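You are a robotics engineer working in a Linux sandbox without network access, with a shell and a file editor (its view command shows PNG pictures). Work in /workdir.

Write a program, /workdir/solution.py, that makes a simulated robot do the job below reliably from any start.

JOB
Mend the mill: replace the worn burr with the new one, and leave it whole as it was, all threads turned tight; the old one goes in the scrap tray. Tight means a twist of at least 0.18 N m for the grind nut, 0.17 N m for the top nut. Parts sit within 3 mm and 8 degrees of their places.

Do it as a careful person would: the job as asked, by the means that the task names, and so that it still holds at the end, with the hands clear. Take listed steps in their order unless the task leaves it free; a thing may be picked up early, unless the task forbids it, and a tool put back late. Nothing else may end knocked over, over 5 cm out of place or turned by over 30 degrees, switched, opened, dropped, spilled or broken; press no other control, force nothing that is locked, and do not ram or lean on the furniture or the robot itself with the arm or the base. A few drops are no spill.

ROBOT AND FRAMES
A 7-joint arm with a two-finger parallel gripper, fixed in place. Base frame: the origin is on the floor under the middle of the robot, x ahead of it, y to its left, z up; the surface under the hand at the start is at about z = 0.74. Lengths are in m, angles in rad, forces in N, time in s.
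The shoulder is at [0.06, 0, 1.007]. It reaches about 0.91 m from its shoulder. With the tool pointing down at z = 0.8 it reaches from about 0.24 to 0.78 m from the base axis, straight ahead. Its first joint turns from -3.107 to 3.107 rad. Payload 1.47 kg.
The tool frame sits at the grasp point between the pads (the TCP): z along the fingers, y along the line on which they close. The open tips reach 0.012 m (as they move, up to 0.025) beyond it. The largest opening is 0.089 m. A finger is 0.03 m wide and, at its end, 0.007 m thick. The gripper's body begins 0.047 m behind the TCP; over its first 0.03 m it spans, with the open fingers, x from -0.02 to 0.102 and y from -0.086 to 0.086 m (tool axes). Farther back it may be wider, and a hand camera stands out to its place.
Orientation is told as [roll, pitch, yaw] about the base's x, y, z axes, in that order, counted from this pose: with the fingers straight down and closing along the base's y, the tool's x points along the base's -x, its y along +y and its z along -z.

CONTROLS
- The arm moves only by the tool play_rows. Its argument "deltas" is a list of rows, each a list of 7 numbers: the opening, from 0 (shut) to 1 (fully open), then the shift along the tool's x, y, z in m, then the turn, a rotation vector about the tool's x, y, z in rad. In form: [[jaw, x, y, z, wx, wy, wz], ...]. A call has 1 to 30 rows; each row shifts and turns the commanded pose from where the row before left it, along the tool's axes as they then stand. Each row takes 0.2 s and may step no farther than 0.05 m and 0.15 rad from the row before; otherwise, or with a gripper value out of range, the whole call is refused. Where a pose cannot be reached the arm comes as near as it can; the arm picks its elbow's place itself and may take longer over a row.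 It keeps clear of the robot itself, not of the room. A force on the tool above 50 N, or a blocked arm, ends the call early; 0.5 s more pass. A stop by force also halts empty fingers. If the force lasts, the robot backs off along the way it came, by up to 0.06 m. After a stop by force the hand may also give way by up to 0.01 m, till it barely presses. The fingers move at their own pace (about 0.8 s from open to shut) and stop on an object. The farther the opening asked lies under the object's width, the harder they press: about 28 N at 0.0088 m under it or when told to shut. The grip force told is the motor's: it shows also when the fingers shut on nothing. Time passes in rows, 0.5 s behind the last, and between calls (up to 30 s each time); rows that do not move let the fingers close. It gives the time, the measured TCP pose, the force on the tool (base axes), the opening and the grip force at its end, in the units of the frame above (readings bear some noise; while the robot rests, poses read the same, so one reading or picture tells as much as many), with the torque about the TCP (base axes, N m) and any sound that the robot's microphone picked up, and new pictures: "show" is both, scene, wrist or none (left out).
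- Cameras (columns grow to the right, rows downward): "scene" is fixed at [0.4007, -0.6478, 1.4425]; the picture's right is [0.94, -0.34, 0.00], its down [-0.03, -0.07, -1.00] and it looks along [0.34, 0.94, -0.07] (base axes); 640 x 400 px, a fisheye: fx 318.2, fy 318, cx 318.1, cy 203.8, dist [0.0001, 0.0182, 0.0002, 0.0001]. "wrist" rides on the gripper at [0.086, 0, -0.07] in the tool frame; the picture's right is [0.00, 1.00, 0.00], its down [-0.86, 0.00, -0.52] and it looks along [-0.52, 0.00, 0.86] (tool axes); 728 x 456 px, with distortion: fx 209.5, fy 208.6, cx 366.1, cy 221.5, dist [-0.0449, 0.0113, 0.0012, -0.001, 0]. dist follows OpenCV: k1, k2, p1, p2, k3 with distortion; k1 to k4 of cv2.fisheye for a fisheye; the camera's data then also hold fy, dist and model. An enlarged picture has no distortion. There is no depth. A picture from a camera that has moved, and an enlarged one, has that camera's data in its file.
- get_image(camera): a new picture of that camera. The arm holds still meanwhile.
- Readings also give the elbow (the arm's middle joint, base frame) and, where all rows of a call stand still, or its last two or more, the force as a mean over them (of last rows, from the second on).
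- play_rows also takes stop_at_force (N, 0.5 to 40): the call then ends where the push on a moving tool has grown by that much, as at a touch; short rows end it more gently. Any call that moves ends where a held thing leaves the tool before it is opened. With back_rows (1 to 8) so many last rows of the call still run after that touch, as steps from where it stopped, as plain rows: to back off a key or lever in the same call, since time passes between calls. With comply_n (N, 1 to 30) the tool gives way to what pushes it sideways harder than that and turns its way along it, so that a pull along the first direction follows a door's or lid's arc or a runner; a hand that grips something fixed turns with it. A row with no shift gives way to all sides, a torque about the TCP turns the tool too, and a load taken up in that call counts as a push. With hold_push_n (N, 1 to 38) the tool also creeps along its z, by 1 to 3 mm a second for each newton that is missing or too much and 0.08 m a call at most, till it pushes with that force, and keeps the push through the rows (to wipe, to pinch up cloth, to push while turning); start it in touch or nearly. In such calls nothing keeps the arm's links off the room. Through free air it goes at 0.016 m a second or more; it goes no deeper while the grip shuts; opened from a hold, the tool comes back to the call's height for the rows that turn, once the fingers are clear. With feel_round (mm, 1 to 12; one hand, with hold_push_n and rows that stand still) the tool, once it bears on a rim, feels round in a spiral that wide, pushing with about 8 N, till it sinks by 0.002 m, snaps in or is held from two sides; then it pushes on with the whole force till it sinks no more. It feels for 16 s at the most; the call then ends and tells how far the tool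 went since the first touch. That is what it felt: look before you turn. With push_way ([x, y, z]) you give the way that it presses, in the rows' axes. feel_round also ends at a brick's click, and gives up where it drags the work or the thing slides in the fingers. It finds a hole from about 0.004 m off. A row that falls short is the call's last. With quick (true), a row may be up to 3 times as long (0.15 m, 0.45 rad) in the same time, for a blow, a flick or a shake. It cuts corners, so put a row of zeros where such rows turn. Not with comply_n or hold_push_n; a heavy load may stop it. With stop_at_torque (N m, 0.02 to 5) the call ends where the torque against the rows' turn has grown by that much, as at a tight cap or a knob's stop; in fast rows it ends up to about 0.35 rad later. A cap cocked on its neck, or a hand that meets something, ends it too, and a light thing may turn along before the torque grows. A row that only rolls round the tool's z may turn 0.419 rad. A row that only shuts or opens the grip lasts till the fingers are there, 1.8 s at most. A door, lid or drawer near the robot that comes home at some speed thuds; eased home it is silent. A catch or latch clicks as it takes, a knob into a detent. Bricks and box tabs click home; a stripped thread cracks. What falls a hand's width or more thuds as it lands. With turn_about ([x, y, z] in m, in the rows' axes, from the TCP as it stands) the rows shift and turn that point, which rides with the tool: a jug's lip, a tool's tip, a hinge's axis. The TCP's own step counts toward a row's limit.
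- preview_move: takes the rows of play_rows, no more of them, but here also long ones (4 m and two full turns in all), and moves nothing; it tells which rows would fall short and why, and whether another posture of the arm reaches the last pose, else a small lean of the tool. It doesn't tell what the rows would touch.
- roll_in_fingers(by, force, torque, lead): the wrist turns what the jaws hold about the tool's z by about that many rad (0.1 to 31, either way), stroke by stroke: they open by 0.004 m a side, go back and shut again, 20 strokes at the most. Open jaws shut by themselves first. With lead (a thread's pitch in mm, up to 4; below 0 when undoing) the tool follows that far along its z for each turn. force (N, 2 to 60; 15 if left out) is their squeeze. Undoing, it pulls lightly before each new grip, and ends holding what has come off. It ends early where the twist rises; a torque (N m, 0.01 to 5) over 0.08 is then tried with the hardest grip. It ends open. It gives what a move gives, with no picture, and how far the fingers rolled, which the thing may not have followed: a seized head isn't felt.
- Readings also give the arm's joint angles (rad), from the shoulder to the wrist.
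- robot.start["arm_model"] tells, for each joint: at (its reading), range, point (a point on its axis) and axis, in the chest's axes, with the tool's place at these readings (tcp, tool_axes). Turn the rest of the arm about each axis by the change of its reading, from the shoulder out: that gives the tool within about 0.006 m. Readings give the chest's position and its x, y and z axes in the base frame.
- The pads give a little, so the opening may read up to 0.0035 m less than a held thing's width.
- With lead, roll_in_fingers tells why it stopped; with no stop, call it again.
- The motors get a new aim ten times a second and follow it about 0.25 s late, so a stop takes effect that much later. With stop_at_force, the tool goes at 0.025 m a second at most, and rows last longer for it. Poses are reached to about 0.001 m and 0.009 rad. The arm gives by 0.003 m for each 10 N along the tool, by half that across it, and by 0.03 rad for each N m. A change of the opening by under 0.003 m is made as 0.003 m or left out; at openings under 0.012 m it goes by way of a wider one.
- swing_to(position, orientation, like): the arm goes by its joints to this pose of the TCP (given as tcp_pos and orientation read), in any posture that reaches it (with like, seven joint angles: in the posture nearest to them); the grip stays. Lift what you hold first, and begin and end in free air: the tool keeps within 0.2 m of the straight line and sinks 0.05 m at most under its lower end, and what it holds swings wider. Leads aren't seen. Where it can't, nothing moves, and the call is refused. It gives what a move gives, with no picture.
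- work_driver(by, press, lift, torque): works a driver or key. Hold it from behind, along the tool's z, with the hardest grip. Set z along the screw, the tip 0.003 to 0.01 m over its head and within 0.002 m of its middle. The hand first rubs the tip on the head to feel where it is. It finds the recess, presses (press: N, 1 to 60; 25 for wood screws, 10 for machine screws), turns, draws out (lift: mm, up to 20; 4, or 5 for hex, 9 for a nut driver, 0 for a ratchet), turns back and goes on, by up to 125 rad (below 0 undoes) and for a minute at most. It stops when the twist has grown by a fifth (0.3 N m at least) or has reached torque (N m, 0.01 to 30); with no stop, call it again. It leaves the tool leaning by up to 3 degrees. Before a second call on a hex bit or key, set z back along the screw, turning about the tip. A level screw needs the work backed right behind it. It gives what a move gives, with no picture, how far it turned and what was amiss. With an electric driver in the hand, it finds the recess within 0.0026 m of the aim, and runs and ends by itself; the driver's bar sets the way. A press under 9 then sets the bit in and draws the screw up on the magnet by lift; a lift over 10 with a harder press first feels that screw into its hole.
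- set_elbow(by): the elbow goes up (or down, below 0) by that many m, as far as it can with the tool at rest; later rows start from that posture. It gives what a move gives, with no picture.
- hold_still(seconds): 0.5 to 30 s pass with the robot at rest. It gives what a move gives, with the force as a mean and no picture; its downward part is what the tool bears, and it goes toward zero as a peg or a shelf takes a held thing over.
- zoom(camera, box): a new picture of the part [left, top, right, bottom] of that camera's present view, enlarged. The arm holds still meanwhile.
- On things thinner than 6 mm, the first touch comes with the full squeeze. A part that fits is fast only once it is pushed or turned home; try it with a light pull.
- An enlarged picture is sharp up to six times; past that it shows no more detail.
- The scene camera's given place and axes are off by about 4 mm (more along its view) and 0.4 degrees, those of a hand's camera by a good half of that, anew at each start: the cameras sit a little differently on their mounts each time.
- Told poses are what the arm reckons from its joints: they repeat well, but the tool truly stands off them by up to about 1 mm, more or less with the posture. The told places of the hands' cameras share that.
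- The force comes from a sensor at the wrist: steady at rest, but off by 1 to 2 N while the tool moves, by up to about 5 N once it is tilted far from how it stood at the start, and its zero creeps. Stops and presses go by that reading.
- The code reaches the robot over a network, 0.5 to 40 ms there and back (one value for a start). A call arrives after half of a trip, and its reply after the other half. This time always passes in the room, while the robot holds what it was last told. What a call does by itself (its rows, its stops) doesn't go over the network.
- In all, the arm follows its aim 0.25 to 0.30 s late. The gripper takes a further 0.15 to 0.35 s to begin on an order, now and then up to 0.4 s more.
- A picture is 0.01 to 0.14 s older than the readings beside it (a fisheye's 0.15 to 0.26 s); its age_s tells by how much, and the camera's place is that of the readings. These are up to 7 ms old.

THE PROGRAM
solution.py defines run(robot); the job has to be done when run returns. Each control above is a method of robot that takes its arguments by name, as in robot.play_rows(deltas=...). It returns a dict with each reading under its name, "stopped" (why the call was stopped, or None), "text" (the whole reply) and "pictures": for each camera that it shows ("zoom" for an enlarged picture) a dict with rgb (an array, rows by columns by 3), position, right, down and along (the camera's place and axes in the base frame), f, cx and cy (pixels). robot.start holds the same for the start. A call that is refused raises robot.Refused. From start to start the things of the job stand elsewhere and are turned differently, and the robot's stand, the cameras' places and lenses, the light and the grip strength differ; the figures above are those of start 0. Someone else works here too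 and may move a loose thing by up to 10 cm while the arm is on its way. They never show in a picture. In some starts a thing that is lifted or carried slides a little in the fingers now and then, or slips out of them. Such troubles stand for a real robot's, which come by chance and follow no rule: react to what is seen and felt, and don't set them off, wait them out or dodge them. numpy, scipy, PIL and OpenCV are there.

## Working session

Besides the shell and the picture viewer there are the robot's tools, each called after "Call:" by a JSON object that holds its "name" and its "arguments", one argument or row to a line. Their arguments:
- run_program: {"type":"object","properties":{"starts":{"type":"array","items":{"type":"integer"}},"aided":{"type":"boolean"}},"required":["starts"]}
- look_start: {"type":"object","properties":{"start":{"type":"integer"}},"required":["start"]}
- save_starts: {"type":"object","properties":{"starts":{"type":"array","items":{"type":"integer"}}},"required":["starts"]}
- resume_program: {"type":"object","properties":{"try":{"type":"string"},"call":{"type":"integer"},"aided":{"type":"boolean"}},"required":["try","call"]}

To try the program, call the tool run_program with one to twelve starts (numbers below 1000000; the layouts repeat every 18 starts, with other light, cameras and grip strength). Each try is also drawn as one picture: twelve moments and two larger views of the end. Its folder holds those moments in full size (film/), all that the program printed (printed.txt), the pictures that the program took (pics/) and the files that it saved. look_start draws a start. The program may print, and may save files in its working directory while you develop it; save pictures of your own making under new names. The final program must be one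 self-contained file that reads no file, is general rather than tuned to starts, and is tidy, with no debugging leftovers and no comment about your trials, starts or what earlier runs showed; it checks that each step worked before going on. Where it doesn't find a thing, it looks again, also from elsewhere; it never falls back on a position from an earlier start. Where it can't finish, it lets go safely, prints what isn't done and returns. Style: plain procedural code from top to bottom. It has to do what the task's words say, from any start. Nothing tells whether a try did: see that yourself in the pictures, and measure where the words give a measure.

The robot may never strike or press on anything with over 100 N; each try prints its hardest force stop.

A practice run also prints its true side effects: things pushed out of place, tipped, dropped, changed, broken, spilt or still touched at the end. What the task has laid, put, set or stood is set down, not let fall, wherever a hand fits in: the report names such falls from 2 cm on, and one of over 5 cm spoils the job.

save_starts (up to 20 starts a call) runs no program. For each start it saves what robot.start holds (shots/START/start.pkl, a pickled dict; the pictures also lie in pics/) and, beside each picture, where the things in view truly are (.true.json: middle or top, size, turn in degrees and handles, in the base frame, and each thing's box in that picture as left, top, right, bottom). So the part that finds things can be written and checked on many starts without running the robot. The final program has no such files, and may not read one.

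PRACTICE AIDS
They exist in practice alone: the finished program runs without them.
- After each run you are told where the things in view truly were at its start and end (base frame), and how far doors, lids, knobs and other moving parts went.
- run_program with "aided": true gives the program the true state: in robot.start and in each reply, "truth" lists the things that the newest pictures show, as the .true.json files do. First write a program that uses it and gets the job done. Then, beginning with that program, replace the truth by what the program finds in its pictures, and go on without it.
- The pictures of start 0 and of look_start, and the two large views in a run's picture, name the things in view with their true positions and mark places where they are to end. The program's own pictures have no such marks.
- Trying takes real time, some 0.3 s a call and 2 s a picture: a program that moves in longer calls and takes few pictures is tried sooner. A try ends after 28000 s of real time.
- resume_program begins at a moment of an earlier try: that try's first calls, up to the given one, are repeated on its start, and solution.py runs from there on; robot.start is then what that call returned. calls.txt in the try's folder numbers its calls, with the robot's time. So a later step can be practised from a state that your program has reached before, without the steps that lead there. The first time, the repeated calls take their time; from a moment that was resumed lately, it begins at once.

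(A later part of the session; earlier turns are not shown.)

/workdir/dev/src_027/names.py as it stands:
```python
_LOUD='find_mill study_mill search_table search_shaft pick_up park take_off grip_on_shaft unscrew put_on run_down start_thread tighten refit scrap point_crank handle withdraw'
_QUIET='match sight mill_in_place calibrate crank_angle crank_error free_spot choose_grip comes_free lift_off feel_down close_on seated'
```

```bash
cd /workdir/src; sed -n 1,430p d_job.py
```

```text
# ---------------------------------------------------------------- finding the mill

def on_axis(z, yaw):
    return level(xy_of(state.mill), z, yaw)


def off_axis(pose):
    return norm(xy_of(pose) - xy_of(state.mill))


def wrist_yaw(wrist):
    """The hand's yaw over the mill with the wrist joint at this angle."""
    return azimuth(xy_of(state.mill)) - wrist


def fit_rim(view, start, reach=0.004):
    return fit(view, RIM_EDGES, start, [0.005, 0.005, 0.005, 1e-4, 1e-4, 1e-6], reach, True)


def find_mill():
    """Look over the table, further and further to the sides, till the hopper shows."""
    ahead = azimuth(xy_of(state.aim))
    for side in (0, 0.7, -0.7, 1.4, -1.4, 2.1, -2.1):
        way = heading(ahead + side)
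        spot = SHOULDER[:2] + 0.45 * way
        lookout = level(spot, TABLE + 0.43, ahead + side) @ DOWN
        if not swing(turned(lookout, outward(spot, 0.35), lookout[:3, 3])):
            continue
        guess, score = match([look()], MILL_LOOK, spot + 0.1 * way, RIM, 0.5, cell=0.003)
        if score > 0.8:
            rim, support = fit_rim(zoom(guess, RIM_EDGES, 0.02), guess, 0.006)
            if support > 0.45:
                state.mill = level(xy_of(rim), RIM)
                return True
    return False


def calibrate(sightings):
    """Find how the camera sits on its mount: the rim is at one place from every side."""
    def mount(values):
        return motion(values[2:5] * 0.003, values[5:] * 0.004)

    def misfit(values):
        rim = [*(xy_of(state.mill) + values[:2] * 0.001), RIM]
        return np.concatenate([(transform(camera @ mount(values), seen) - rim) / 0.0003
                               for camera, seen in sightings] + [values[2:]])

    solution = least_squares(misfit, np.zeros(8))
    if len(sightings) < 3 or abs(solution.fun[:-6]).max() > 5:
        return False
    state.mount = mount(solution.x)
    state.mill = level(xy_of(state.mill) + solution.x[:2] * 0.001, RIM)
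    return True


def study_mill():
    """See the mill and the table round it from four sides. Returns whether all was clear."""
    wide, close, sightings = [], [], []
    for wrist in (-2.3, -0.77, 0.77, 2.3):
        hover(xy_of(state.mill), wrist_yaw(wrist))
        wide.append(look())
        guess, _ = match(wide[-1:], MILL_LOOK, xy_of(state.mill), RIM, 0.13)
        close.append(zoom(guess, RIM_EDGES, 0.04))
        rim, support = fit_rim(close[-1], guess)
        if support > 0.5:
            sightings.append((close[-1].camera, transform(inv(eye_of(close[-1])), rim[:3, 3])))
            state.mill = level(xy_of(rim), RIM)
    if not calibrate(sightings) or not measure_mill_yaw(close, np.arange(0, np.pi, 0.01)):
        return False
    state.crank_angle = crank_angle(close)
    if state.crank_angle is None:
        return False
    for part in PARTS:
        part.pose = home_of(part)
    for thing in (TRAY, NEW_BURR):
        thing.pose, _ = match(wide, thing.look, xy_of(state.mill), TABLE, 0.45,
                              yaws_of(thing)[::4], 0.003)
    return True


def home_of(part):
    """The pose of a part on the whole mill."""
    return on_axis(part.seat, yaw_of(state.mill) + (state.crank_angle if part is CRANK else 0))


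def measure_mill_yaw(views, yaws):
    """Update the mill's yaw from the two pins that carry the bridge, if they show."""
    rough, score = match(views, PINS_LOOK, xy_of(state.mill), RIM, 0, yaws, 0.0007)
    if score > 1.3:
        slack = [0.002, 0.002, 0.002, 1e-4, 1e-4, 0.03]
        fits = [fit(view, np.vstack([RIM_EDGES, PIN_EDGES]), rough, slack, 0.002, True)[0]
                for view in views]
        state.mill = state.mill @ motion(turn=[0, 0, np.median(
            [yaw_of(inv(state.mill) @ pose) for pose in fits])])
    return score > 1.3


def mill_in_place():
    """Measure the mill from where the hand is. If it has moved, follow it and return False."""
    rim, support = fit_rim(zoom(state.mill, RIM_EDGES, 0.02), state.mill)
    if support > 0.3 and off_axis(rim) < 0.003:
        state.mill = level(xy_of(rim), RIM, yaw_of(state.mill))
        return True
    before = state.mill
    for side in (-0.4, 0.4):
        go_over(xy_of(state.mill), side)
        guess, _ = match([look()], MILL_LOOK, xy_of(state.mill), RIM, 0.13)
        view = zoom(guess, RIM_EDGES, 0.02)
        rim, support = fit_rim(view, guess)
        if support > 0.3:
            state.mill = level(xy_of(rim), RIM, yaw_of(state.mill))
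            measure_mill_yaw([view], yaw_of(state.mill) + np.arange(-0.8, 0.8, 0.01))
    for part in PARTS:
        if norm(xy_of(part.pose) - xy_of(before)) < 0.01:
            part.pose = state.mill @ inv(before) @ part.pose
    return False


def crank_angle(views):
    """The angle from the mill's x axis to the arm of the crank on its shaft, or None."""
    rough, score = match(views, ARM_LOOK, xy_of(state.mill), CRANK.seat, 0,
                         np.arange(0, 2 * np.pi, 0.02), 0.001)
    slack = [0.0005, 0.0005, 0.001, 1e-4, 0.01, 0.1]
    pose, support = max((fit(view, ARM_EDGES, rough, slack, 0.004) for view in views),
                        key=lambda found: found[1])
    return yaw_of(inv(state.mill) @ pose) if score > 1.0 and support > 0.4 else None


# ---------------------------------------------------------------- finding loose things

def go_over(spot, side):
    """Bring the hand high over a place, or near it, with the camera so far round to one side."""
    xy = SHOULDER[:2] + np.clip(norm(spot - SHOULDER[:2]), 0.3, 0.68) * heading(azimuth(spot))
    if state.held:
        fly(level(xy, HOVER, azimuth(spot) + side) @ DOWN)
    else:
        hover(xy, azimuth(spot) + side)


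def yaws_of(thing):
    return np.arange(0, 2 * np.pi / thing.symmetry, 0.07) if thing.symmetry else [0.0]


def sight(part, starts, slack):
    """The exact pose of a part that is near one of the starts, or None."""
    pose, support = best_fit(zoom(starts[0], part.edges, 0.014), part.edges, starts,
                             [*slack, 0.1 if part.symmetry else 1e-6])
    return pose if support > 0.45 else None


def sight_lying(part, expected):
    starts = [expected @ motion([x, y, 0]) for x in (0, -0.003, 0.003) for y in (0, -0.003, 0.003)]
    return sight(part, starts, [0.005, 0.005, 0.001, 0.005, 0.01])


def sight_on_shaft(part):
    """The pose of a part that is threaded on the shaft, at whatever height, or None."""
    turns = (0, -0.07, 0.07, -0.14, 0.14, -0.21, 0.21) if part.symmetry else (0,)
    starts = [on_axis(part.seat + rise, yaw_of(part.pose) + turn)
              for turn in turns for rise in (0, 0.005, 0.01)]
    pose = sight(part, starts, [0.0005, 0.0005, 0.004, 0.01, 0.03])
    return pose if pose is not None and off_axis(pose) < 0.004 else None


def sight_on_table(thing, spot):
    """The pose of a thing that stands upright on the table near spot, or None."""
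    pose, score = match([look()], thing.look, spot, TABLE, 0.17, yaws_of(thing))
    if score < 0.6:
        return None
    if thing.symmetry == 2 and abs(yaw_of(inv(thing.pose) @ pose)) > np.pi / 2:
        pose = pose @ motion(turn=[0, 0, np.pi])
    return pose if thing is TRAY else sight_lying(thing, pose)


def search_shaft(part):
    """Look for a part on the shaft, from one side after another. Returns whether it is there."""
    for side in (0, 0.8, -0.8):
        hover(xy_of(state.mill), shaft_yaw(part) + side, part.width + 0.014)
        mill_in_place()
        pose = sight_on_shaft(part)
        if pose is not None:
            part.pose = pose
            return True
    return False


def places_round(spot, distances):
    """The spot itself and places in rings round it, as far as the hand can look at them."""
    places = [spot] + [spot + distance * heading(angle)
                       for distance in distances for angle in np.arange(6) * np.pi / 3]
    return [place for place in places if 0.15 < norm(place - SHOULDER[:2]) < 0.95]


def search_from(thing, spot, side):
    """Look from one side for a thing standing upright near spot. Returns whether it is there."""
    go_over(spot, side)
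    pose = sight_on_table(thing, spot)
    if pose is not None:
        thing.pose = pose
    return pose is not None


def search_table(thing):
    """Find an upright thing on the table: first where it is thought to be, then round about."""
    if not any(search_from(thing, spot, side)
               for spot in places_round(xy_of(thing.pose), (0.2, 0.4)) for side in SIDES):
        raise Failed(f"the {thing.name} was not found")


def free_spot(part):
    """A bare place within easy reach, near the mill but well clear of everything."""
    axis = np.arange(-0.6, 0.6, 0.01)
    spots = np.stack(np.meshgrid(axis, axis), axis=-1) + xy_of(state.mill)
    free = bare(np.dstack([spots, np.full(spots.shape[:2], TABLE)]), state.surveys)
    room = cv2.distanceTransform(free.astype(np.uint8), cv2.DIST_L2, 5) * 0.01
    for other in PARTS + [TRAY]:
        if other is not part:
            for point in transform(other.pose, other.look[0][2][:, :3]):
                room = np.minimum(room, norm(spots - point[:2], axis=-1))
    from_mill = norm(spots - xy_of(state.mill), axis=-1)
    from_robot = norm(spots - SHOULDER[:2], axis=-1)
    merit = np.minimum(room, 0.13) - 0.1 * from_mill
    merit[(from_mill < 0.24) | (from_robot < 0.3) | (from_robot > 0.6)] = -1
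    best = np.unravel_index(merit.argmax(), merit.shape)
    if room[best] < 0.06:
        raise Failed(f"there is no room on the table for the {part.name}")
    return spots[best]


# ---------------------------------------------------------------- picking up and setting down

def grip_of(part, turn=0.0, pitch=0.0):
    """The part's pose in the hand for a grip from above, pitched about the closing line."""
    return (motion([0, 0, 0.02], [0, pitch, 0])
            @ motion([0, 0, part.hold - 0.02 + 0.012 * abs(np.sin(pitch))])
            @ DOWN @ motion(turn=[0, 0, turn]))


def measure_grip():
    """Update how the held part sits in the fingers, where it may have slid."""
    slides = [(0, 0), (0, 0.004), (0, -0.004), (0, 0.008), (0.005, 0), (-0.005, 0)]
    starts = [state.aim @ motion([x, 0, z]) @ state.grip for x, z in slides]
    pose = sight(state.held, starts, [0.004, 0.004, 0.004, 0.02, 0.02])
    if pose is not None:
        state.grip = inv(measured()) @ pose
        state.held.pose = pose
    return pose is not None


def close_on(part, grip):
    """Shut the fingers. Returns whether they hold the part; if not, they draw back."""
    play([state.aim], 0)
    state.held, state.grip = part, grip
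    if abs(state.reading["finger_gap"] - part.width) < 0.003 and measure_grip():
        return True
    let_go()
    return False


def room_round(hands):
    """For each pose, the share of the hand's body and of the space round it that is seen free."""
    body = np.vstack([PALM[::5], PALM[2::5] * [1.3, 1.3, 0.8]])
    return bare(np.array([transform(hand, body) for hand in hands]), state.surveys).mean(axis=1)


def allowed(hand):
    """Whether the arm reaches this pose with the hand's body clear of the table."""
    return stretch(hand) < REACH and transform(hand, PALM)[:, 2].min() > TABLE + 0.012


def standing(part):
    return level(xy_of(part.pose), TABLE, yaw_of(part.pose))


def choose_grip(part):
    """Of the grips in reach of a part on the table, the one that leaves the hand most room."""
    turns = (0, np.pi) if part.symmetry else np.arange(24) * np.pi / 12
    choices = [(turn, pitch) for turn in turns for pitch in np.arange(-12, 13) * 0.05
               if allowed(standing(part) @ inv(grip_of(part, turn, pitch)))]
    if not choices:
        raise Failed(f"the {part.name} is out of reach")
    least = min(abs(pitch) for _, pitch in choices)
    grips = [grip_of(part, turn, pitch) for turn, pitch in choices if abs(pitch) < 1.5 * least + 0.01]
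    hands = [standing(part) @ inv(grip) for grip in grips]
    fingers = np.array([[x, side * (part.width / 2 + y), 0.02]
                        for x in (-0.012, 0, 0.012) for y in (0.012, 0.02) for side in (1, -1)])
    room = room_round(hands) + 0.5 * bare(np.array([transform(hand, fingers) for hand in hands]),
                                          state.surveys[-1:]).mean(axis=1)
    winding = np.array([abs(wrap(azimuth(xy_of(hand)) - yaw_of(hand))) for hand in hands])
    return grips[(room - 0.01 * winding).argmax()]


def pick_up(part):
    """Take a part from the table, watching it till the fingers are round it.

    Returns whether it is held, and upright in the hand.
    """
    grip = choose_grip(part)
    hand = standing(part) @ inv(grip)
    hover(xy_of(hand), lean_and_yaw(hand)[1], part.width + 0.02)
    above = raised(hand, 0.045)
    if move(within_reach(raised(above, 0.08), above[:3, 3])) or move(above):
        return False
    seen = sight_lying(part, part.pose)
    if seen is None:
        return False
    part.pose = seen
    hand = standing(part) @ inv(grip)
    move(raised(hand, 0.04))
    move(hand, step=0.005, stop_at_force=5)
    if state.aim[2, 3] > hand[2, 3] + 0.003 or sight_lying(part, part.pose) is None:
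        move(above, step=0.02)
        return False
    if not close_on(part, grip):
        return False
    move(raised(state.aim, 0.04), step=0.012)
    if grip[2, 2] > -0.9999:
        park(part)
    return state.held is part


def set_down(xy, z):
    """Carry the held part to a place, lower it till it touches, and let go."""
    part = state.held
    yaw = yaw_of(state.aim @ state.grip)
    if not part.symmetry:
        yaw += azimuth(xy) - lean_and_yaw(state.aim)[1]
    carry(xy, yaw)
    measure_grip()
    hand = within_reach(level(xy, z, yaw) @ inv(state.grip), [*xy, z])
    move(within_reach(raised(hand, 0.1), hand[:3, 3] + [0, 0, 0.1]), step=0.02)
    move(raised(hand, 0.03), step=0.02)
    move(raised(hand, -0.015), step=0.004, stop_at_force=3)
    part.pose = measured() @ state.grip
    let_go()


def park(part):
    """Set the held part down on a free spot of the table."""
    set_down(free_spot(part), TABLE)
    return True


def in_tray(burr):
    """Look whether the burr is in the scrap tray."""
    search_table(TRAY)
    pose, score = match([look()], burr.look, xy_of(TRAY.pose), TABLE + 0.004, 0.035)
    return score > 0.35 and (abs((inv(TRAY.pose) @ pose)[:2, 3]) < [0.05, 0.04]).all()


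def scrap(burr):
    """Stand the held burr in the scrap tray. Returns whether it is seen there afterwards."""
    search_table(TRAY)
    set_down(xy_of(TRAY.pose), TABLE + 0.004)
    return in_tray(burr)


# ---------------------------------------------------------------- recovering a fallen part

def from_three_sides(spot, take_picture):
    views = []
    for side in (-2.1, 0, 2.1):
        go_over(spot, side)
        views.append(take_picture())
    return views


def inspect(part, spots, floor):
    """Look closely for a part near the spots. Returns its likeliest pose and how well it shows."""
    middle = level(np.mean(spots, axis=0), floor + 0.01)
    radius = norm(corners_of(part, motion(-patch_of(part).middle)), axis=1).max()
    radius += np.ptp(spots, axis=0).max() / 2
    views = from_three_sides(xy_of(middle), lambda: zoom(middle, ring(radius, 0), 0.015))
    pose, merit = find_attitude(views, part, spots, floor)
    lowest = corners_of(part, pose)[:, 2].min()
    return resting(part, pose, max(lowest, floor)), merit


def find_fallen(part):
    """The pose of a part that lies anyhow: by its colour, or else by its edges on the mill."""
    for place in places_round(xy_of(part.pose), (0.35,)):
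        for spot in patches(from_three_sides(place, look), part, place)[:3]:
            pose, merit = inspect(part, [spot], floor_at(spot))
            if merit > 0.35:
                return pose
    pose, merit = inspect(part, xy_of(state.mill) + ring(0.028, 0, 24)[:, :2],
                          RIM if part.symmetry else HOPPER_FLOOR)
    if merit < 0.08:
        raise Failed(f"the {part.name} was not found")
    return pose


def cells(points):
    """Where points lie on a map from above, of 2 m by 2 m round the robot."""
    return np.clip(points[:, :2] * 500 + 500, 0, 999).astype(np.int32)


def relief(part):
    """A map from above of the heights of the table and of all on it but this part."""
    pieces = [transform(state.mill, lathe((0.007, SHAFT_TOP - RIM)))]
    pieces += [transform(thing.pose, piece) for thing in PARTS + [TRAY] if thing is not part
               for piece in pieces_of(thing)]
    pieces.sort(key=lambda corners: corners[:, 2].max())
    heights = np.full((1000, 1000), TABLE)
    for corners in [transform(state.mill, piece) for piece in MILL_PIECES + HOPPER_STEPS] + pieces:
        cv2.fillConvexPoly(heights, cv2.convexHull(cells(corners)), corners[:, 2].max())
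    return heights


def clearance(points, heights):
    x, y = cells(points).T
    return (points[:, 2] - heights[y, x]).min()


def finger_points(width):
    """Points of the space that the fingers take as they close on this width, in the tool frame."""
    return np.array([[x, side * (width / 2 + y), z]
                     for x in np.linspace(-0.016, 0.016, 7) for z in np.arange(0.024, -0.048, -0.006)
                     for y in (0.002, 0.008, np.interp(-z, [-0.006, 0.016, 0.047], [0.013, 0.017, 0.03]))
                     for side in (1, -1)])


def best_tilt(part, grip):
    """The tilt of the hand at the table that brings the part nearest to upright, and how near.

    A long part is not stood on its end.
    """
    poses = TILTS @ grip
    merits = poses[:, 2, 2] - (2 * abs(poses[:, 2, 0]) if part.symmetry else 0)
```

```bash
cd /workdir/src; sed -n 431,830p d_job.py
```

```text
    return TILTS[merits.argmax()], merits.max()


def grips_by_merit(part):
    """Grips on a fallen part: first those that right it well, with the hand over bare table."""
    choices = []
    for rank, (middle, turns, width, lowest) in enumerate(part.handles):
        skews = (0,) if turns is ANY_WAY else (0, 0.3, -0.3)
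        for turn, pitch, skew in product(turns, np.arange(-31, 32) * 0.1, skews):
            grip = (motion(turn=[skew, 0, 0]) @ motion(turn=[0, pitch, 0]) @ DOWN
                    @ motion(turn=turn) @ motion(-np.array(middle)))
            up = (part.pose @ inv(grip))[2]
            if abs(up[1]) < 0.55 and up[2] < -0.65:
                cost = 0.3 * rank + 0.1 * abs(up[0]) + abs(up[1]) + 2 * abs(skew)
                choices.append((best_tilt(part, grip)[1] - cost, grip, width, lowest))
    room = room_round([part.pose @ inv(grip) for _, grip, _, _ in choices])
    return sorted([(merit + 0.5 * free - 8 * (abs(x) + z), motion([x, 0, z]) @ grip, width, lowest)
                   for (merit, grip, width, lowest), free in zip(choices, room)
                   for x in (-0.01, -0.005, 0, 0.005, 0.01) for z in (0.012, 0.016, 0.02)],
                  key=lambda choice: -choice[0])


def plan_grip(part):
    """The best grip on a fallen part, the width that it closes on, and the room round the hand."""
    heights, best, plan = relief(part), -np.inf, None
    fingers = {width: finger_points(width) for _, _, width, _ in part.handles}
    for merit, grip, width, lowest in grips_by_merit(part):
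        if merit < best:
            break
        hand = part.pose @ inv(grip)
        if stretch(hand) < REACH and transform(inv(grip), fingers[width])[:, 2].min() > lowest:
            room = clearance(transform(hand, np.vstack([fingers[width], PALM])), heights)
            merit += 300 * min(room - 0.001, 0)
            if merit > best:
                best, plan = merit, (grip, width, room)
    if plan is None:
        raise Failed(f"the {part.name} is out of reach")
    return plan


def take_fallen(part):
    """Grip a part as it lies and lift it. Returns whether it is held."""
    grip, width, room = plan_grip(part)
    if room < 0 and off_axis(part.pose) < 0.06 and BRIDGE.place == "mill" and part is not BRIDGE:
        raise Covered
    hand = part.pose @ inv(grip)
    hover(xy_of(hand), lean_and_yaw(hand)[1], width + 0.012)
    fly(raised(hand, HOVER - hand[2, 3]))
    move(within_reach(raised(hand, 0.12), hand[:3, 3] + [0, 0, 0.12]))
    move(raised(hand, 0.05), step=0.02)
    if move(hand, step=0.004, stop_at_force=4):
        move(raised(state.aim, 0.001))
    if state.aim[2, 3] < hand[2, 3] + 0.008:
        play([state.aim], 0)
        if 0.008 < state.reading["finger_gap"] < width + 0.004:
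            state.held, state.grip = part, inv(measured()) @ part.pose
            if not move(raised(state.aim, 0.04), step=0.005, stop_at_force=5):
                return True
    state.held = None
    play([state.aim], width + 0.012)
    return False


def set_upright(part):
    """Set the held part on a free spot, as nearly upright as the hand can be tilted.

    The fingers point sideways from the robot, which keeps the wrist off the table.
    """
    spot, heights = free_spot(part), relief(part)
    tilt, _ = best_tilt(part, state.grip)
    below = np.vstack([corners_of(part, state.grip), finger_points(part.width), PALM])
    tilt = raised(tilt, TABLE - transform(tilt, below)[:, 2].min())
    middle = transform(tilt @ state.grip, patch_of(part).middle / 2)
    hands = [level(spot, 0, azimuth(spot) + side) @ level(-middle, 0) @ tilt
             for side in (1.6, -1.6, 1.25, -1.25, 1.95, -1.95)]
    arm = np.vstack([below[::5], *(lathe((0.05, z)) for z in np.arange(-0.1, -0.31, -0.04))])
    hand = max(hands, key=lambda hand: bare(transform(raised(hand, 0.01), arm), state.surveys).mean()
               + 20 * min(clearance(transform(hand, arm), heights), -0.002))
    fly(raised(hand, HOVER - hand[2, 3]))
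    move(raised(hand, 0.04), step=0.02)
    move(raised(hand, -0.005), step=0.003, stop_at_force=3)
    move(raised(state.aim, 0.002))
    part.pose = measured() @ state.grip
    let_go()


def recover(part):
    """Find a part that is not standing where it should, and stand it on a free spot."""
    part.pose = find_fallen(part)
    if take_fallen(part):
        set_upright(part)


# ---------------------------------------------------------------- taking parts off the shaft

def shaft_yaw(part):
    """The hand's yaw for taking a part off the shaft."""
    if part.thread:
        return wrist_yaw(STROKE / 2)
    if part is CRANK:
        return yaw_of(part.pose)
    return min((yaw_of(part.pose), yaw_of(part.pose) + np.pi),
               key=lambda yaw: abs(wrap(wrist_yaw(0) - yaw)))


def grip_on_shaft(part):
    """Come down round a part on the shaft and grip it. Returns whether it is held."""
    yaw = shaft_yaw(part)
    z = part.seat if part.pose[2, 3] < part.seat + 0.004 else part.pose[2, 3]
    grip = grip_of(part, yaw_of(part.pose) - yaw if part.symmetry else 0)
    high = max(SHAFT_TOP + 0.04, z + part.hold + 0.03)
    fly(on_axis(high, yaw) @ DOWN, part.width + 0.014)
    if not mill_in_place():
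        return False
    state.idle = state.reading
    move(on_axis(high, yaw) @ DOWN)
    move(on_axis(z + part.hold, yaw) @ DOWN, step=0.005, stop_at_force=5)
    return state.aim[2, 3] < z + part.hold + 0.002 and close_on(part, grip)


def regrip(nut, wrist):
    """Open, turn the wrist back to this angle and grip the nut anew."""
    turn = wrist - wrap(wrist_yaw(0) - yaw_of(state.aim))
    height = np.clip(nut.pose[2, 3], nut.seat, nut.seat + nut.thread + 0.002)
    play([state.aim], nut.width + 0.011)
    move(on_axis(height + nut.hold, yaw_of(state.aim)) @ DOWN)
    state.idle = state.reading
    poses = rolls(state.aim, turn)
    play(poses + poses[-1:], [state.opening] * len(poses) + [0])
    state.grip = grip_of(nut)


def comes_free():
    """Pull lightly, bit by bit; if the held nut resists, go back."""
    start = state.aim
    for rise in (0.002, 0.0035, 0.005):
        play([raised(start, rise)] * 3, 0)
        if state.reading["force"][2] < state.idle["force"][2] - 2.5:
            play([start], 0)
            return False
    return True


def unscrew(nut):
    """Turn the held nut up its thread. Returns whether it has come free."""
    for _ in range(20):
        play(rolls(state.aim, -STROKE, -nut.pitch * STROKE / (2 * np.pi)), 0)
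        seen = measure_grip()
        if (not seen or nut.pose[2, 3] > nut.seat + nut.thread - 0.0015) and comes_free():
            return True
        regrip(nut, STROKE / 2)
    return False


def lift_off():
    """Draw the held part up over the shaft's tip. Returns whether it came."""
    for _ in range(3):
        rise = SHAFT_TOP + 0.012 - (state.aim @ state.grip)[2, 3]
        if not move(raised(state.aim, max(rise, 0.002)), step=0.005, stop_at_force=5):
            return True
    return False


def take_off(part):
    """Take the uppermost part off the shaft. Returns whether it is held and clear."""
    if not grip_on_shaft(part):
        return False
    if (not part.thread or unscrew(part)) and lift_off():
        return True
    let_go()
    return False


def fetch(part):
    """Get a part into the fingers: from the shaft, from the table or from where it fell."""
    for _ in range(8):
        if off_axis(part.pose) < 0.05 and search_shaft(part):
            if take_off(part):
                return
        elif any(search_from(part, xy_of(part.pose), side) and pick_up(part) for side in SIDES):
            return
        else:
            recover(part)
    raise Failed(f"the {part.name} could not be taken")


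# ---------------------------------------------------------------- putting parts on the shaft

def feel_down(yaw, landing):
    """Lower the held part over the shaft; where it catches, try again a little to each side.

    Returns whether it got down to the height of landing.
    """
    place, probe = on_axis(SHAFT_TOP + 0.003, yaw), 0
    while probe < len(PROBES):
        xy = xy_of(place) + state.aim[:2, :2] @ PROBES[probe]
        move(level(xy, place[2, 3], yaw) @ inv(state.grip))
        move(level(xy, landing - 0.004, yaw) @ inv(state.grip), step=0.0012, stop_at_force=4)
        reached = (measured() @ state.grip)[2, 3]
        if reached < landing + 0.002:
            return True
        probe += 1
        if reached < place[2, 3] - 0.006:
            place, probe = level(xy, reached + 0.003, yaw), 0
    return False


def put_on(part):
    """Bring the held part onto the shaft, down to its seat or to the start of its thread.

    Returns whether it got there.
    """
    for _ in range(3):
        if part.symmetry:
            yaw = yaw_of(home_of(part)) + (DRAG if part is CRANK else 0)
        else:
            hand_yaw = wrist_yaw(-STROKE / 2 if part.thread else 0)
            yaw = hand_yaw + yaw_of(DOWN @ state.grip)
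        carry(xy_of(state.mill), yaw)
        if not mill_in_place():
            continue
        measure_grip()
        if feel_down(yaw, part.seat + part.thread):
            part.pose = measured() @ state.grip
            return True
        lift_off()
    return False


def tighten(nut):
    """Turn on in steps till the twist has twice been well over what is asked.

    Returns whether it has.
    """
    regrip(nut, -STROKE / 2)
    firm = 0
    for _ in range(12):
        play(rolls(state.aim, nut.step), 0)
        firm += state.reading["torque"][2] - state.idle["torque"][2] > nut.twist + 0.05
        if firm == 2:
            return True
    return False


def start_thread(nut):
    """Press the held nut lightly and turn it about the shaft, however it sits in the fingers."""
    start, lead = raised(state.aim, -0.0015), nut.pitch * STROKE / (2 * np.pi)
    play([raised(turned(start, [0, 0, -STROKE * share], state.mill[:3, 3]), -lead * share)
          for share in np.linspace(0, 1, 30)], 0, stop_at_torque=0.15)
    measure_grip()


def run_down(nut):
    """Screw the held nut down to its seat. Returns whether it is tight there."""
    for _ in range(20):
        left = nut.pose[2, 3] - nut.seat
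        sink = nut.pitch * STROKE / (2 * np.pi) + (0.001 if left > nut.thread - 0.001 else 0)
        regrip(nut, -STROKE / 2)
        stopped = play(rolls(state.aim, STROKE, sink, 0.41 if left > 0.002 else 0.2), 0,
                       stop_at_torque=0.12)
        measure_grip()
        if stopped and nut.pose[2, 3] < nut.seat + 0.0015 and tighten(nut):
            return True
    return False


def seated(part):
    """Look whether a part sits on the mill where it belongs."""
    if not search_shaft(part):
        return False
    error = inv(home_of(part)) @ part.pose
    return norm(error[:3, 3]) < 0.004 and (part is not BRIDGE or abs(yaw_of(error)) < 0.1)


def refit(part):
    """Fit the held part to the mill. Returns whether it sits as it should."""
    if not put_on(part):
        park(part)
        return False
    tight = True
    if part.thread:
        start_thread(part)
        tight = run_down(part)
    let_go()
    return tight and seated(part)


def crank_error():
    """How far the crank is turned from the way it pointed at first."""
    for side in (0, 0.5, -0.5, 1.0):
        hover(xy_of(state.mill), yaw_of(home_of(CRANK)) + side)
        if mill_in_place():
            angle = crank_angle([zoom(state.mill, RIM_EDGES, 0.05)])
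            if angle is not None:
                return wrap(angle - state.crank_angle)
    raise Failed("the crank is not seen on the mill")


def grip_top_nut():
    if not any(search_shaft(TOP_NUT) and grip_on_shaft(TOP_NUT) for _ in range(4)):
        raise Failed("the top nut could not be gripped")


def nudge_crank(start, end):
    """Take the crank by its arm and turn it from one angle to another, counted from its place."""
    poses = [on_axis(CRANK.seat + 0.022, yaw_of(home_of(CRANK)) + angle)
             @ motion([0.047, 0, 0]) @ DOWN for angle in np.linspace(start, end, 8)]
    move(raised(poses[0], 0.05), 0.035)
    if not move(poses[0], step=0.005, stop_at_force=5):
        play(poses[:1], 0)
        play(poses, 0)
        play(poses[-1:], 0.035)


def point_crank():
    """While the top nut has dragged the crank askew, turn it back and tighten the nut anew."""
    for _ in range(6):
        error = crank_error()
        if abs(error) < 0.055:
            return
        nudge_crank(error, DRAG / 3)
        grip_top_nut()
        # A nut that has caught on the crank feels tight too early; a short turn back frees it.
        play(rolls(state.aim, -0.5), 0)
        tight = tighten(TOP_NUT) or run_down(TOP_NUT)
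        let_go()
        if not tight:
            raise Failed("the top nut does not get tight")
    if abs(crank_error()) > 0.13:
        raise Failed("the crank does not stay the way it pointed")


# ---------------------------------------------------------------- the job

def steps_left():
    """What is still to do. The mill is stripped while something inside it has to come out."""
    inside = [(part, park) for part in PARTS if part.place == "hopper"]
    if WORN_BURR.place != "tray":
        inside.append((WORN_BURR, scrap))
    covers = [TOP_NUT, CRANK, GRIND_NUT, BRIDGE]
    return ([(part, park) for part in covers if part.place == "mill" and inside] + inside
            + [(part, refit) for part in [NEW_BURR] + covers[::-1] if part.place != "mill" or inside])


def handle(part, step):
    """Fetch a part and do a step with it, over again if it slips or the step goes wrong."""
    for _ in range(8):
        try:
            fetch(part)
            done = step(part)
        except Slipped as slip:
            print(f"{slip}; looking for it")
            done = step is scrap and in_tray(part)
        except Covered:
            part.place = "hopper"
            return
        if done:
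            part.place = {park: "table", scrap: "tray", refit: "mill"}[step]
            return
    raise Failed(f"the {part.name} does not stay where it is put")


def withdraw():
    """Leave nothing in the fingers and take the hand up, clear of everything."""
    try:
        if state.held and off_axis(state.aim) < 0.01 and state.aim[2, 3] < CARRY:
            let_go()
        elif state.held:
            park(state.held)
        fly(raised(state.aim, max(HOVER - state.aim[2, 3], 0)), FULL_OPENING)
    except (Failed, Slipped, state.robot.Refused) as trouble:
        print(f"the hand could not withdraw: {trouble}")


def run(robot):
    state.robot, state.reading = robot, robot.start
    state.aim, state.opening, state.held = measured(), FULL_OPENING, None
    state.mount, state.surveys = np.eye(4), []
    state.lens = view_of(robot.start["pictures"]["wrist"])
    state.lens.camera = inv(measured()) @ state.lens.camera
    for part in PARTS:
        part.place = "table" if part is NEW_BURR else "mill"
    try:
        if not any(find_mill() and study_mill() for _ in range(3)):
            raise Failed("the mill was not found")
        search_table(NEW_BURR)
        while steps_left():
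            handle(*steps_left()[0])
        point_crank()
        print("The mill is mended.")
    except (Failed, Slipped, robot.Refused) as trouble:
        print(f"Stopped: {trouble}.")
        for part, step in steps_left():
            print(f"Not done: {step.__name__} the {part.name}")
    withdraw()
```

```bash
cd /workdir/src; cat z_dev.py x_slip.py names.py; cd ../dev; cat lib.py odd.py g6.py g8.py; ls ../runs | tail -50
```

```text
# ======== development harness (not part of the final program)
import pickle, time, functools
_D=SimpleNamespace(n=0,depth=0,T={},calls=0,tag='')
def _f(x):
    if isinstance(x,SimpleNamespace): return getattr(x,'name','view')
    if isinstance(x,np.ndarray) and x.shape==(4,4):
        up=x if x[2,2]>0 else x@DOWN
        return f'<{x[0,3]:.4f},{x[1,3]:.4f},{x[2,3]:.4f} y{np.degrees(yaw_of(up)):.1f} t{np.degrees(np.arccos(min(1,up[2,2]))):.1f}>'
    if isinstance(x,np.ndarray): return str(np.round(x,4).tolist()) if x.size<5 else '..'
    if isinstance(x,tuple): return '('+','.join(_f(y) for y in x)+')'
    if isinstance(x,list): return '..'
    if isinstance(x,(float,np.floating)): return f'{x:.4g}'
    return getattr(x,'__name__',str(x))
def _log(*a):
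    with open('log.txt','a') as f: print(f"{state.reading['time']:6.1f} c{_D.calls:<4d}"+' '*_D.depth,*a,file=f)
def _truth(name):
    t=_D.T.get({'crank':'mill crank','bridge':'bearing bridge','scrap tray':'mill scrap','mill':'hand coffee mill'}.get(name,name))
    if not t: return ''
    c=np.array(t.get('centre',t.get('top')))
    if name=='crank': c[:2]-=0.044*heading(np.radians(t['yaw']))
    return f" truth {np.round(c[:2],4).tolist()} z{t.get('foot_top_z',[0])[0]} y{t['yaw']} t{t.get('tilt')} (v{t['n']})"
def _wrap(name,quiet):
    fn=globals()[name]
    @functools.wraps(fn)
    def g(*a,**k):
        args=','.join(_f(x) for x in a)
        if not quiet: _log('>',name,args); _D.tag=name+'_'+(getattr(a[0],'name','').replace(' ','') if a else '')
        _D.depth+=1; _D.sup=[]
        try: r=fn(*a,**k)
        except Exception as e:
            _D.depth-=1; _log('!',name,repr(e)); raise
        _D.depth-=1
        if quiet:
            extra=''
            if name=='sight': extra=f' sup {max(_D.sup):.2f} v{_D.n}'+_truth(a[0].name); args=a[0].name
            if name=='mill_in_place': extra=f' {_f(state.mill)} sup {np.round(_D.sup,2)} v{_D.n}'+_truth('mill')
            if name=='measure_mill_yaw': extra=' '+_f(state.mill)
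            if name=='measure_grip': extra=' grip '+_f(inv(grip_of(a[0]))@state.grip if False else state.grip)
            if name=='match': args=a[1][0][0]+f' v{_D.n}'
            if name=='crank_angle': extra=f' deg {np.degrees((r or 0)+yaw_of(state.mill)):.1f} sup {np.round(_D.sup,2)} v{_D.n}'+_truth('crank')
            if name=='calibrate': extra=f' {state.mount[:3,3].round(4)} {Rotation.from_matrix(state.mount[:3,:3]).as_rotvec().round(4)}'
            if name=='comes_free': extra=f" F {state.reading['force']}"
            _log('=',name,args,'->',_f(r)+extra)
        elif r is False: _log('<',name,'FALSE')
        return r
    globals()[name]=g
_fit=fit
def fit(*a,**k):
    r=_fit(*a,**k); _D.sup.append(r[1]); return r
class _Robot:
    def __init__(s,r): s.r=r; s.start=r.start; s.Refused=r.Refused
    def __getattr__(s,name):
        def call(**k):
            try: r=getattr(s.r,name)(**k)
            except s.r.Refused as e: _log('REFUSED',name,str(e)[:200]); raise
            _D.calls+=1
            for key,c in (r.get('pictures') or {}).items():
                _D.n+=1; c=dict(c); c['png']=cv2.imencode('.png',c.pop('rgb')[...,::-1])[1].tobytes()
                for t in r.get('truth') or []: _D.T[t['name']]={**t,'n':_D.n}
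                pickle.dump(dict(tag=_D.tag,cam=c,truth=r.get('truth'),p=state.reading['tcp_pos'],o=state.reading['orientation'],gap=state.reading['finger_gap'],mount=state.mount,mill=getattr(state,'mill',None)),open(f'v{_D.n:03d}_{_D.tag}.pkl','wb'))
            if 'tcp_pos' in r and name!='hold_still':
                heard=[l for l in r['text'].split('\n') if 'heard' in l or 'reach' in l]
                opts={a:b for a,b in k.items() if a.startswith('stop')}
                with open('moves.txt','a') as f: print(f"{r['time']:6.1f} c{_D.calls} {_D.tag} {name} n{len(k.get('deltas',[]))} {opts} p{r['tcp_pos']} o{r['orientation']} F{r['force']} T{r['torque']} gap{r['finger_gap']} q{r['joint angles']} {(r['stopped'] or '')[:60]} {heard}",file=f)
                if heard or (r['stopped'] and not opts): _log('NOTE',r['stopped'],heard,r['tcp_pos'])
            return r
        return call
for _n in _LOUD.split(): _wrap(_n,False)
for _n in _QUIET.split(): _wrap(_n,True)
_run=run
def run(robot):
    state.reading=robot.start
    try: (globals().get('_experiment') or _run)(_Robot(robot)); _D.tag='end'; look()
    except Exception as e:
        import traceback; _log(traceback.format_exc()); print('EXC',repr(e))
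        try:
            state.robot.hold_still(seconds=2); state.held=None
            move(raised(state.aim,max(0,HOVER-state.aim[2,3])),FULL_OPENING); _D.tag='end'; look()
        except Exception as e: pass
    _log('END',*[n+_truth(n) for n in ('mill','crank','top nut','grind nut','bridge','new burr','worn burr','scrap tray')])

import os, json
_n=int(os.getcwd().split('start')[-1]); _rng=np.random.default_rng(_n+_SEED)
_N={'crank':'mill crank','bridge':'bearing bridge'}
_carry=carry; _count={}
def carry(xy,yaw):
    part=state.held; k=_count.get(part.name,0); key=(part.name,part.place)
    if key in _count or _rng.random()>_P.get(part.name,0) or state.reading['time']>_TMAX or norm(xy-xy_of(state.aim))<0.1:
        return _carry(xy,yaw)
    _count[key]=1
    here=xy_of(state.aim@state.grip); way=xy-here; v=way/norm(way)*0.02
    at=here+way*(_rng.uniform(0.02,0.2) if off_axis(part.pose)<0.05 and _rng.random()<_PMILL else _rng.uniform(0.3,0.9) if off_axis(part.pose)<0.05 else _rng.uniform(0,0.75))
    y0=yaw_of(state.aim@state.grip)
    _carry(at-2*v,y0)
    pose=turned(level(at-2*v,CARRY+0.005,y0),[*_rng.normal(0,0.25,2),0],[*(at-2*v),CARRY])
    move(within_reach(pose@inv(state.grip),pose[:3,3]),step=0.02)
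    state.held=None
    if off_axis(pose)<0.1: v=v*0.3
    play([motion([*(v*k),0])@state.aim for k in range(1,5)],part.width+0.012)
    part.pose=state.aim@state.grip; state.held=part; let_go()
    _log('INJECT',part.name,np.round(at,3))
    raise Slipped('injected: '+part.name)
_su=set_upright; _pg=plan_grip; _lg=let_go
def _tt(part):
    t=_D.T.get(_N.get(part.name,part.name)); return t and f"TRUTH {t['centre']} tilt {t.get('tilt')} yaw {t['yaw']} v{t['n']}"
def plan_grip(part):
    r=_pg(part); h=part.pose@inv(r[0])
    _log('PLAN',part.name,'est',np.round(transform(part.pose,patch_of(part).middle),3),f'tilt {np.degrees(np.arccos(np.clip(part.pose[2,2],-1,1))):.0f}',_tt(part),f'| pitch {np.arcsin(h[2,0]):.2f} lean {np.arcsin(h[2,1]):.2f} w {r[1]} room {r[2]:.4f}')
    return r
def set_upright(part):
    _log('held gap',state.reading['finger_gap']); _su(part)
    _log('SET',_f(part.pose),'q',state.reading['joint angles'])
_LOUD='find_mill study_mill search_table search_from search_shaft pick_up park take_off grip_on_shaft unscrew put_on run_down start_thread tighten refit scrap point_crank handle withdraw recover find_fallen take_fallen set_upright'
_QUIET='match sight mill_in_place calibrate crank_angle crank_error free_spot choose_grip comes_free lift_off feel_down close_on seated inspect plan_grip in_tray'
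import sys,time,re; sys.path.insert(0,'/workdir/dev')
from ds import *
exec(open('/workdir/src/a_head.py').read()+open('/workdir/src/b_see.py').read()+open('/workdir/src/b_stray.py').read())
np.set_printoptions(precision=2,suppress=True,linewidth=180)
state.mount=np.eye(4)
def sn(f): return int(f.split('/')[-2].split('start')[1])
def get(f):
    d=load(f); state.mount=d['mount']; return d,view_of(d['cam'])
def vf(run,start,n): return glob.glob(f'/workdir/runs/{run:03d}_start{start}/v{n:03d}_*.pkl')[0]
def tpose(t):
    c=np.array(t['centre'][:2]); a=np.radians(t['yaw'])
    if 'crank' in t['name']: c=c-0.044*heading(a)
    return level(c,t['foot_top_z'][0],a)
def hand(d): 
    H=np.eye(4); H[:3,:3]=Rotation.from_euler('xyz',d['o']).as_matrix(); H[:3,3]=d['p']; return H@np.diag([-1.,1,-1,1])
def draw(view,pose,edges,col=(0,255,0),im=None):
    im=np.clip(view.rgb,0,255).astype(np.uint8).copy() if im is None else im
    for p in project(view,transform(pose,edges[:,:3])): cv2.circle(im,(int(p[0]*16),int(p[1]*16)),16,col,-1,cv2.LINE_AA,4)
    return im
def middle_of(thing):
    corners = corners_of(thing, np.eye(4))
    return (corners.min(axis=0) + corners.max(axis=0)) / 2
from lib import *
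NM={'crank':'mill crank','bridge':'bearing bridge','topnut':'top nut','grindnut':'grind nut','newburr':'new burr','wornburr':'worn burr'}
def cases(run=27):
    out=[]
    for d in sorted(glob.glob(f'/workdir/runs/{run:03d}_start*')):
        fs=sorted(glob.glob(d+'/v*_odd_*.pkl'))
        for i in range(0,len(fs)-5,6):
            g=fs[i:i+6]; name=g[0].split('_odd_')[1][:-4]
            t=[x for f in g for x in (load(f)['truth'] or []) if x['name']==NM[name]]
            out.append(dict(files=g,name=name,truth=t[0] if t else None,start=sn(g[0])))
    return out
if __name__=='__main__':
    cs=cases(); 
    for sel,fn in ((lambda c:c['name'] in('crank','bridge') and c['truth']['centre'][2]<0.8,'/tmp/a.png'),(lambda c:c['truth']['centre'][2]>0.8,'/tmp/b.png')):
        rows=[]; seen=set()
        for c in cs:
            if not c['truth'] or not sel(c): continue
            key=(c['name'],c['truth']['tilt'],c['start'] if c['truth']['centre'][2]>0.8 else 0)
            if key in seen: continue
            seen.add(key); ims=[]
            for f in c['files'][1::2]:
                im=load(f)['cam']['rgb']; h,w=im.shape[:2]
                if c['truth']['centre'][2]>0.8: im=cv2.resize(im,(260,165),interpolation=cv2.INTER_AREA)
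                else: im=cv2.resize(im,(460,290),interpolation=cv2.INTER_AREA)
                ims.append(im)
            r=np.hstack(ims).copy(); cv2.putText(r,str(key),(3,14),0,0.5,(255,255,0),1); rows.append(r)
        if fn=='/tmp/b.png':
            if len(rows)%2: rows.append(rows[0]*0)
            rows=[np.hstack(rows[i:i+2]) for i in range(0,len(rows),2)]
        cv2.imwrite(fn,np.vstack(rows)[...,::-1])
    for c in cs: print(c['start'],c['truth'])
from g5 import *
def surveys(c):
    S=[]
    for f in sorted(glob.glob(os.path.dirname(c['files'][0])+'/v*.pkl')):
        if f>c['files'][-1]: break
        if f not in CACHE:
            d=pickle.load(open(f,'rb')); CACHE[f]=None
            if d['cam'].get('dist') is not None:
                v=view_of(load(f)['cam']); CACHE[f]=SimpleNamespace(**{**vars(v),'rgb':None,'colours':{'wood':colours(v)['wood']}})
        if CACHE[f]: S.append(CACHE[f])
    return S
CACHE={}
if __name__=='__main__':
    ims=[];L=[]; last=None
    for c in cases():
        if not c['truth'] or (len(sys.argv)>1 and c['name'] not in sys.argv[1:]): continue
        if c['start']!=last: CACHE.clear(); last=c['start']
        vs=setup(c); p=PN[c['name']]; t=c['truth']; ce=np.array(t['centre']); state.surveys=surveys(c); t0=time.time()
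        wide=[get(f)[1] for f in c['files'][0::2]]
        ps=patches(wide,p,ce[:2]); txt=[np.round((q-ce[:2])*1000).astype(int).tolist() for q in ps]
        if ps and norm(ps[0]-ce[:2])<0.06: spots,floor=ps[:1],TABLE if ce[2]<0.8 else HOPPER_FLOOR
        else: spots,floor=xy_of(state.mill)+ring(0.028,0,24)[:,:2],RIM if p.symmetry else HOPPER_FLOOR
        pose,q=find_attitude(vs,p,spots,floor)
        print(f"{c['start']:2d} {c['name']:9s} tilt {t['tilt']:3d} est {np.degrees(np.arccos(pose[2,2])):5.0f} yaw {t['yaw']:5.0f} {np.degrees(yaw_of(pose)):5.0f} err {np.round((transform(pose,middle_of(p))-ce)*1000,1)} low {1000*(corners_of(p,pose)[:,2].min()-TABLE):.1f} q {q:.2f} {time.time()-t0:.0f}s",txt,flush=True)
        v=vs[1]; im=outline(v,pose,p.body,v.rgb.clip(0,255).astype(np.uint8).copy()); h=110 if not p.symmetry else 190; ims.append(cv2.resize(im[228-h:228+h,364-h:364+h],(200,200),interpolation=cv2.INTER_AREA)); L.append(f"{c['start']} {c['name']}")
    sheet(ims,'/tmp/c.png',8,None,L)
import sys,time; sys.path.insert(0,'/workdir/dev')
import g6; from g6 import *
import lib
G=lib.__dict__
exec(open('/workdir/src/c_move.py').read()+open('/workdir/src/d_job.py').read(),G)
last=None
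for c in cases():
    if not c['truth'] or (len(sys.argv)>1 and c['name'] not in sys.argv[1:]): continue
    if c['start']!=last: CACHE.clear(); last=c['start']
    vs=setup(c); p=PN[c['name']]; t=c['truth']; ce=np.array(t['centre']); state.surveys=surveys(c)
    TRAY.pose=level(xy_of(state.mill)+[0.03,-0.26],TABLE,np.pi/2)
    ps=patches([get(f)[1] for f in c['files'][0::2]],p,ce[:2])
    if ps and norm(ps[0]-ce[:2])<0.06: spots,floor=ps[:1],TABLE if ce[2]<0.8 else HOPPER_FLOOR
    else: spots,floor=xy_of(state.mill)+ring(0.028,0,24)[:,:2],RIM if p.symmetry else HOPPER_FLOOR
    pose,q=find_attitude(vs,p,spots,floor); p.pose=resting(p,pose,max(floor,corners_of(p,pose)[:,2].min())); t0=time.time()
    try:
        g,w,room=G['plan_grip'](p); h=p.pose@inv(g); tl,m=G['best_tilt'](p,g)
        mid=[x[0] for x in p.handles if x[2]==w][-1]
        r=f"room {room*1000:.1f} w {w} pitch {np.arcsin(h[2,0]):.2f} lean {np.arcsin(h[2,1]):.2f} off {transform(g,mid).round(3)*1000} tcp z {h[2,3]-floor:.3f} set pitch {np.arcsin(tl[2,0]):.2f} lean {np.arcsin(tl[2,1]):.2f} left {np.degrees(np.arccos((tl@g)[2,2])):.0f}"
    except Failed as e: r=str(e)
    print(f"{c['start']:2d} {c['name']:9s} z{ce[2]:.2f} tilt {np.degrees(np.arccos(pose[2,2])):4.0f} {time.time()-t0:.1f}s",r,flush=True)
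022_start6
022_start7
022_start8
023_start0
023_start2
023_start22
023_start3
023_start4
023_start5
023_start6
023_start7
024_start0
024_start3
024_start4
024_start6
024_start7
025_start0
025_start10
025_start3
025_start4
025_start6
025_start7
026_start100
026_start101
026_start102
026_start103
026_start104
026_start105
026_start106
026_start107
026_start108
026_start109
026_start110
026_start111
027_start0
027_start1
027_start10
027_start11
027_start2
027_start3
027_start4
027_start5
027_start6
027_start7
027_start8
027_start9
028_start200
028_start201
028_start202
028_start203
```

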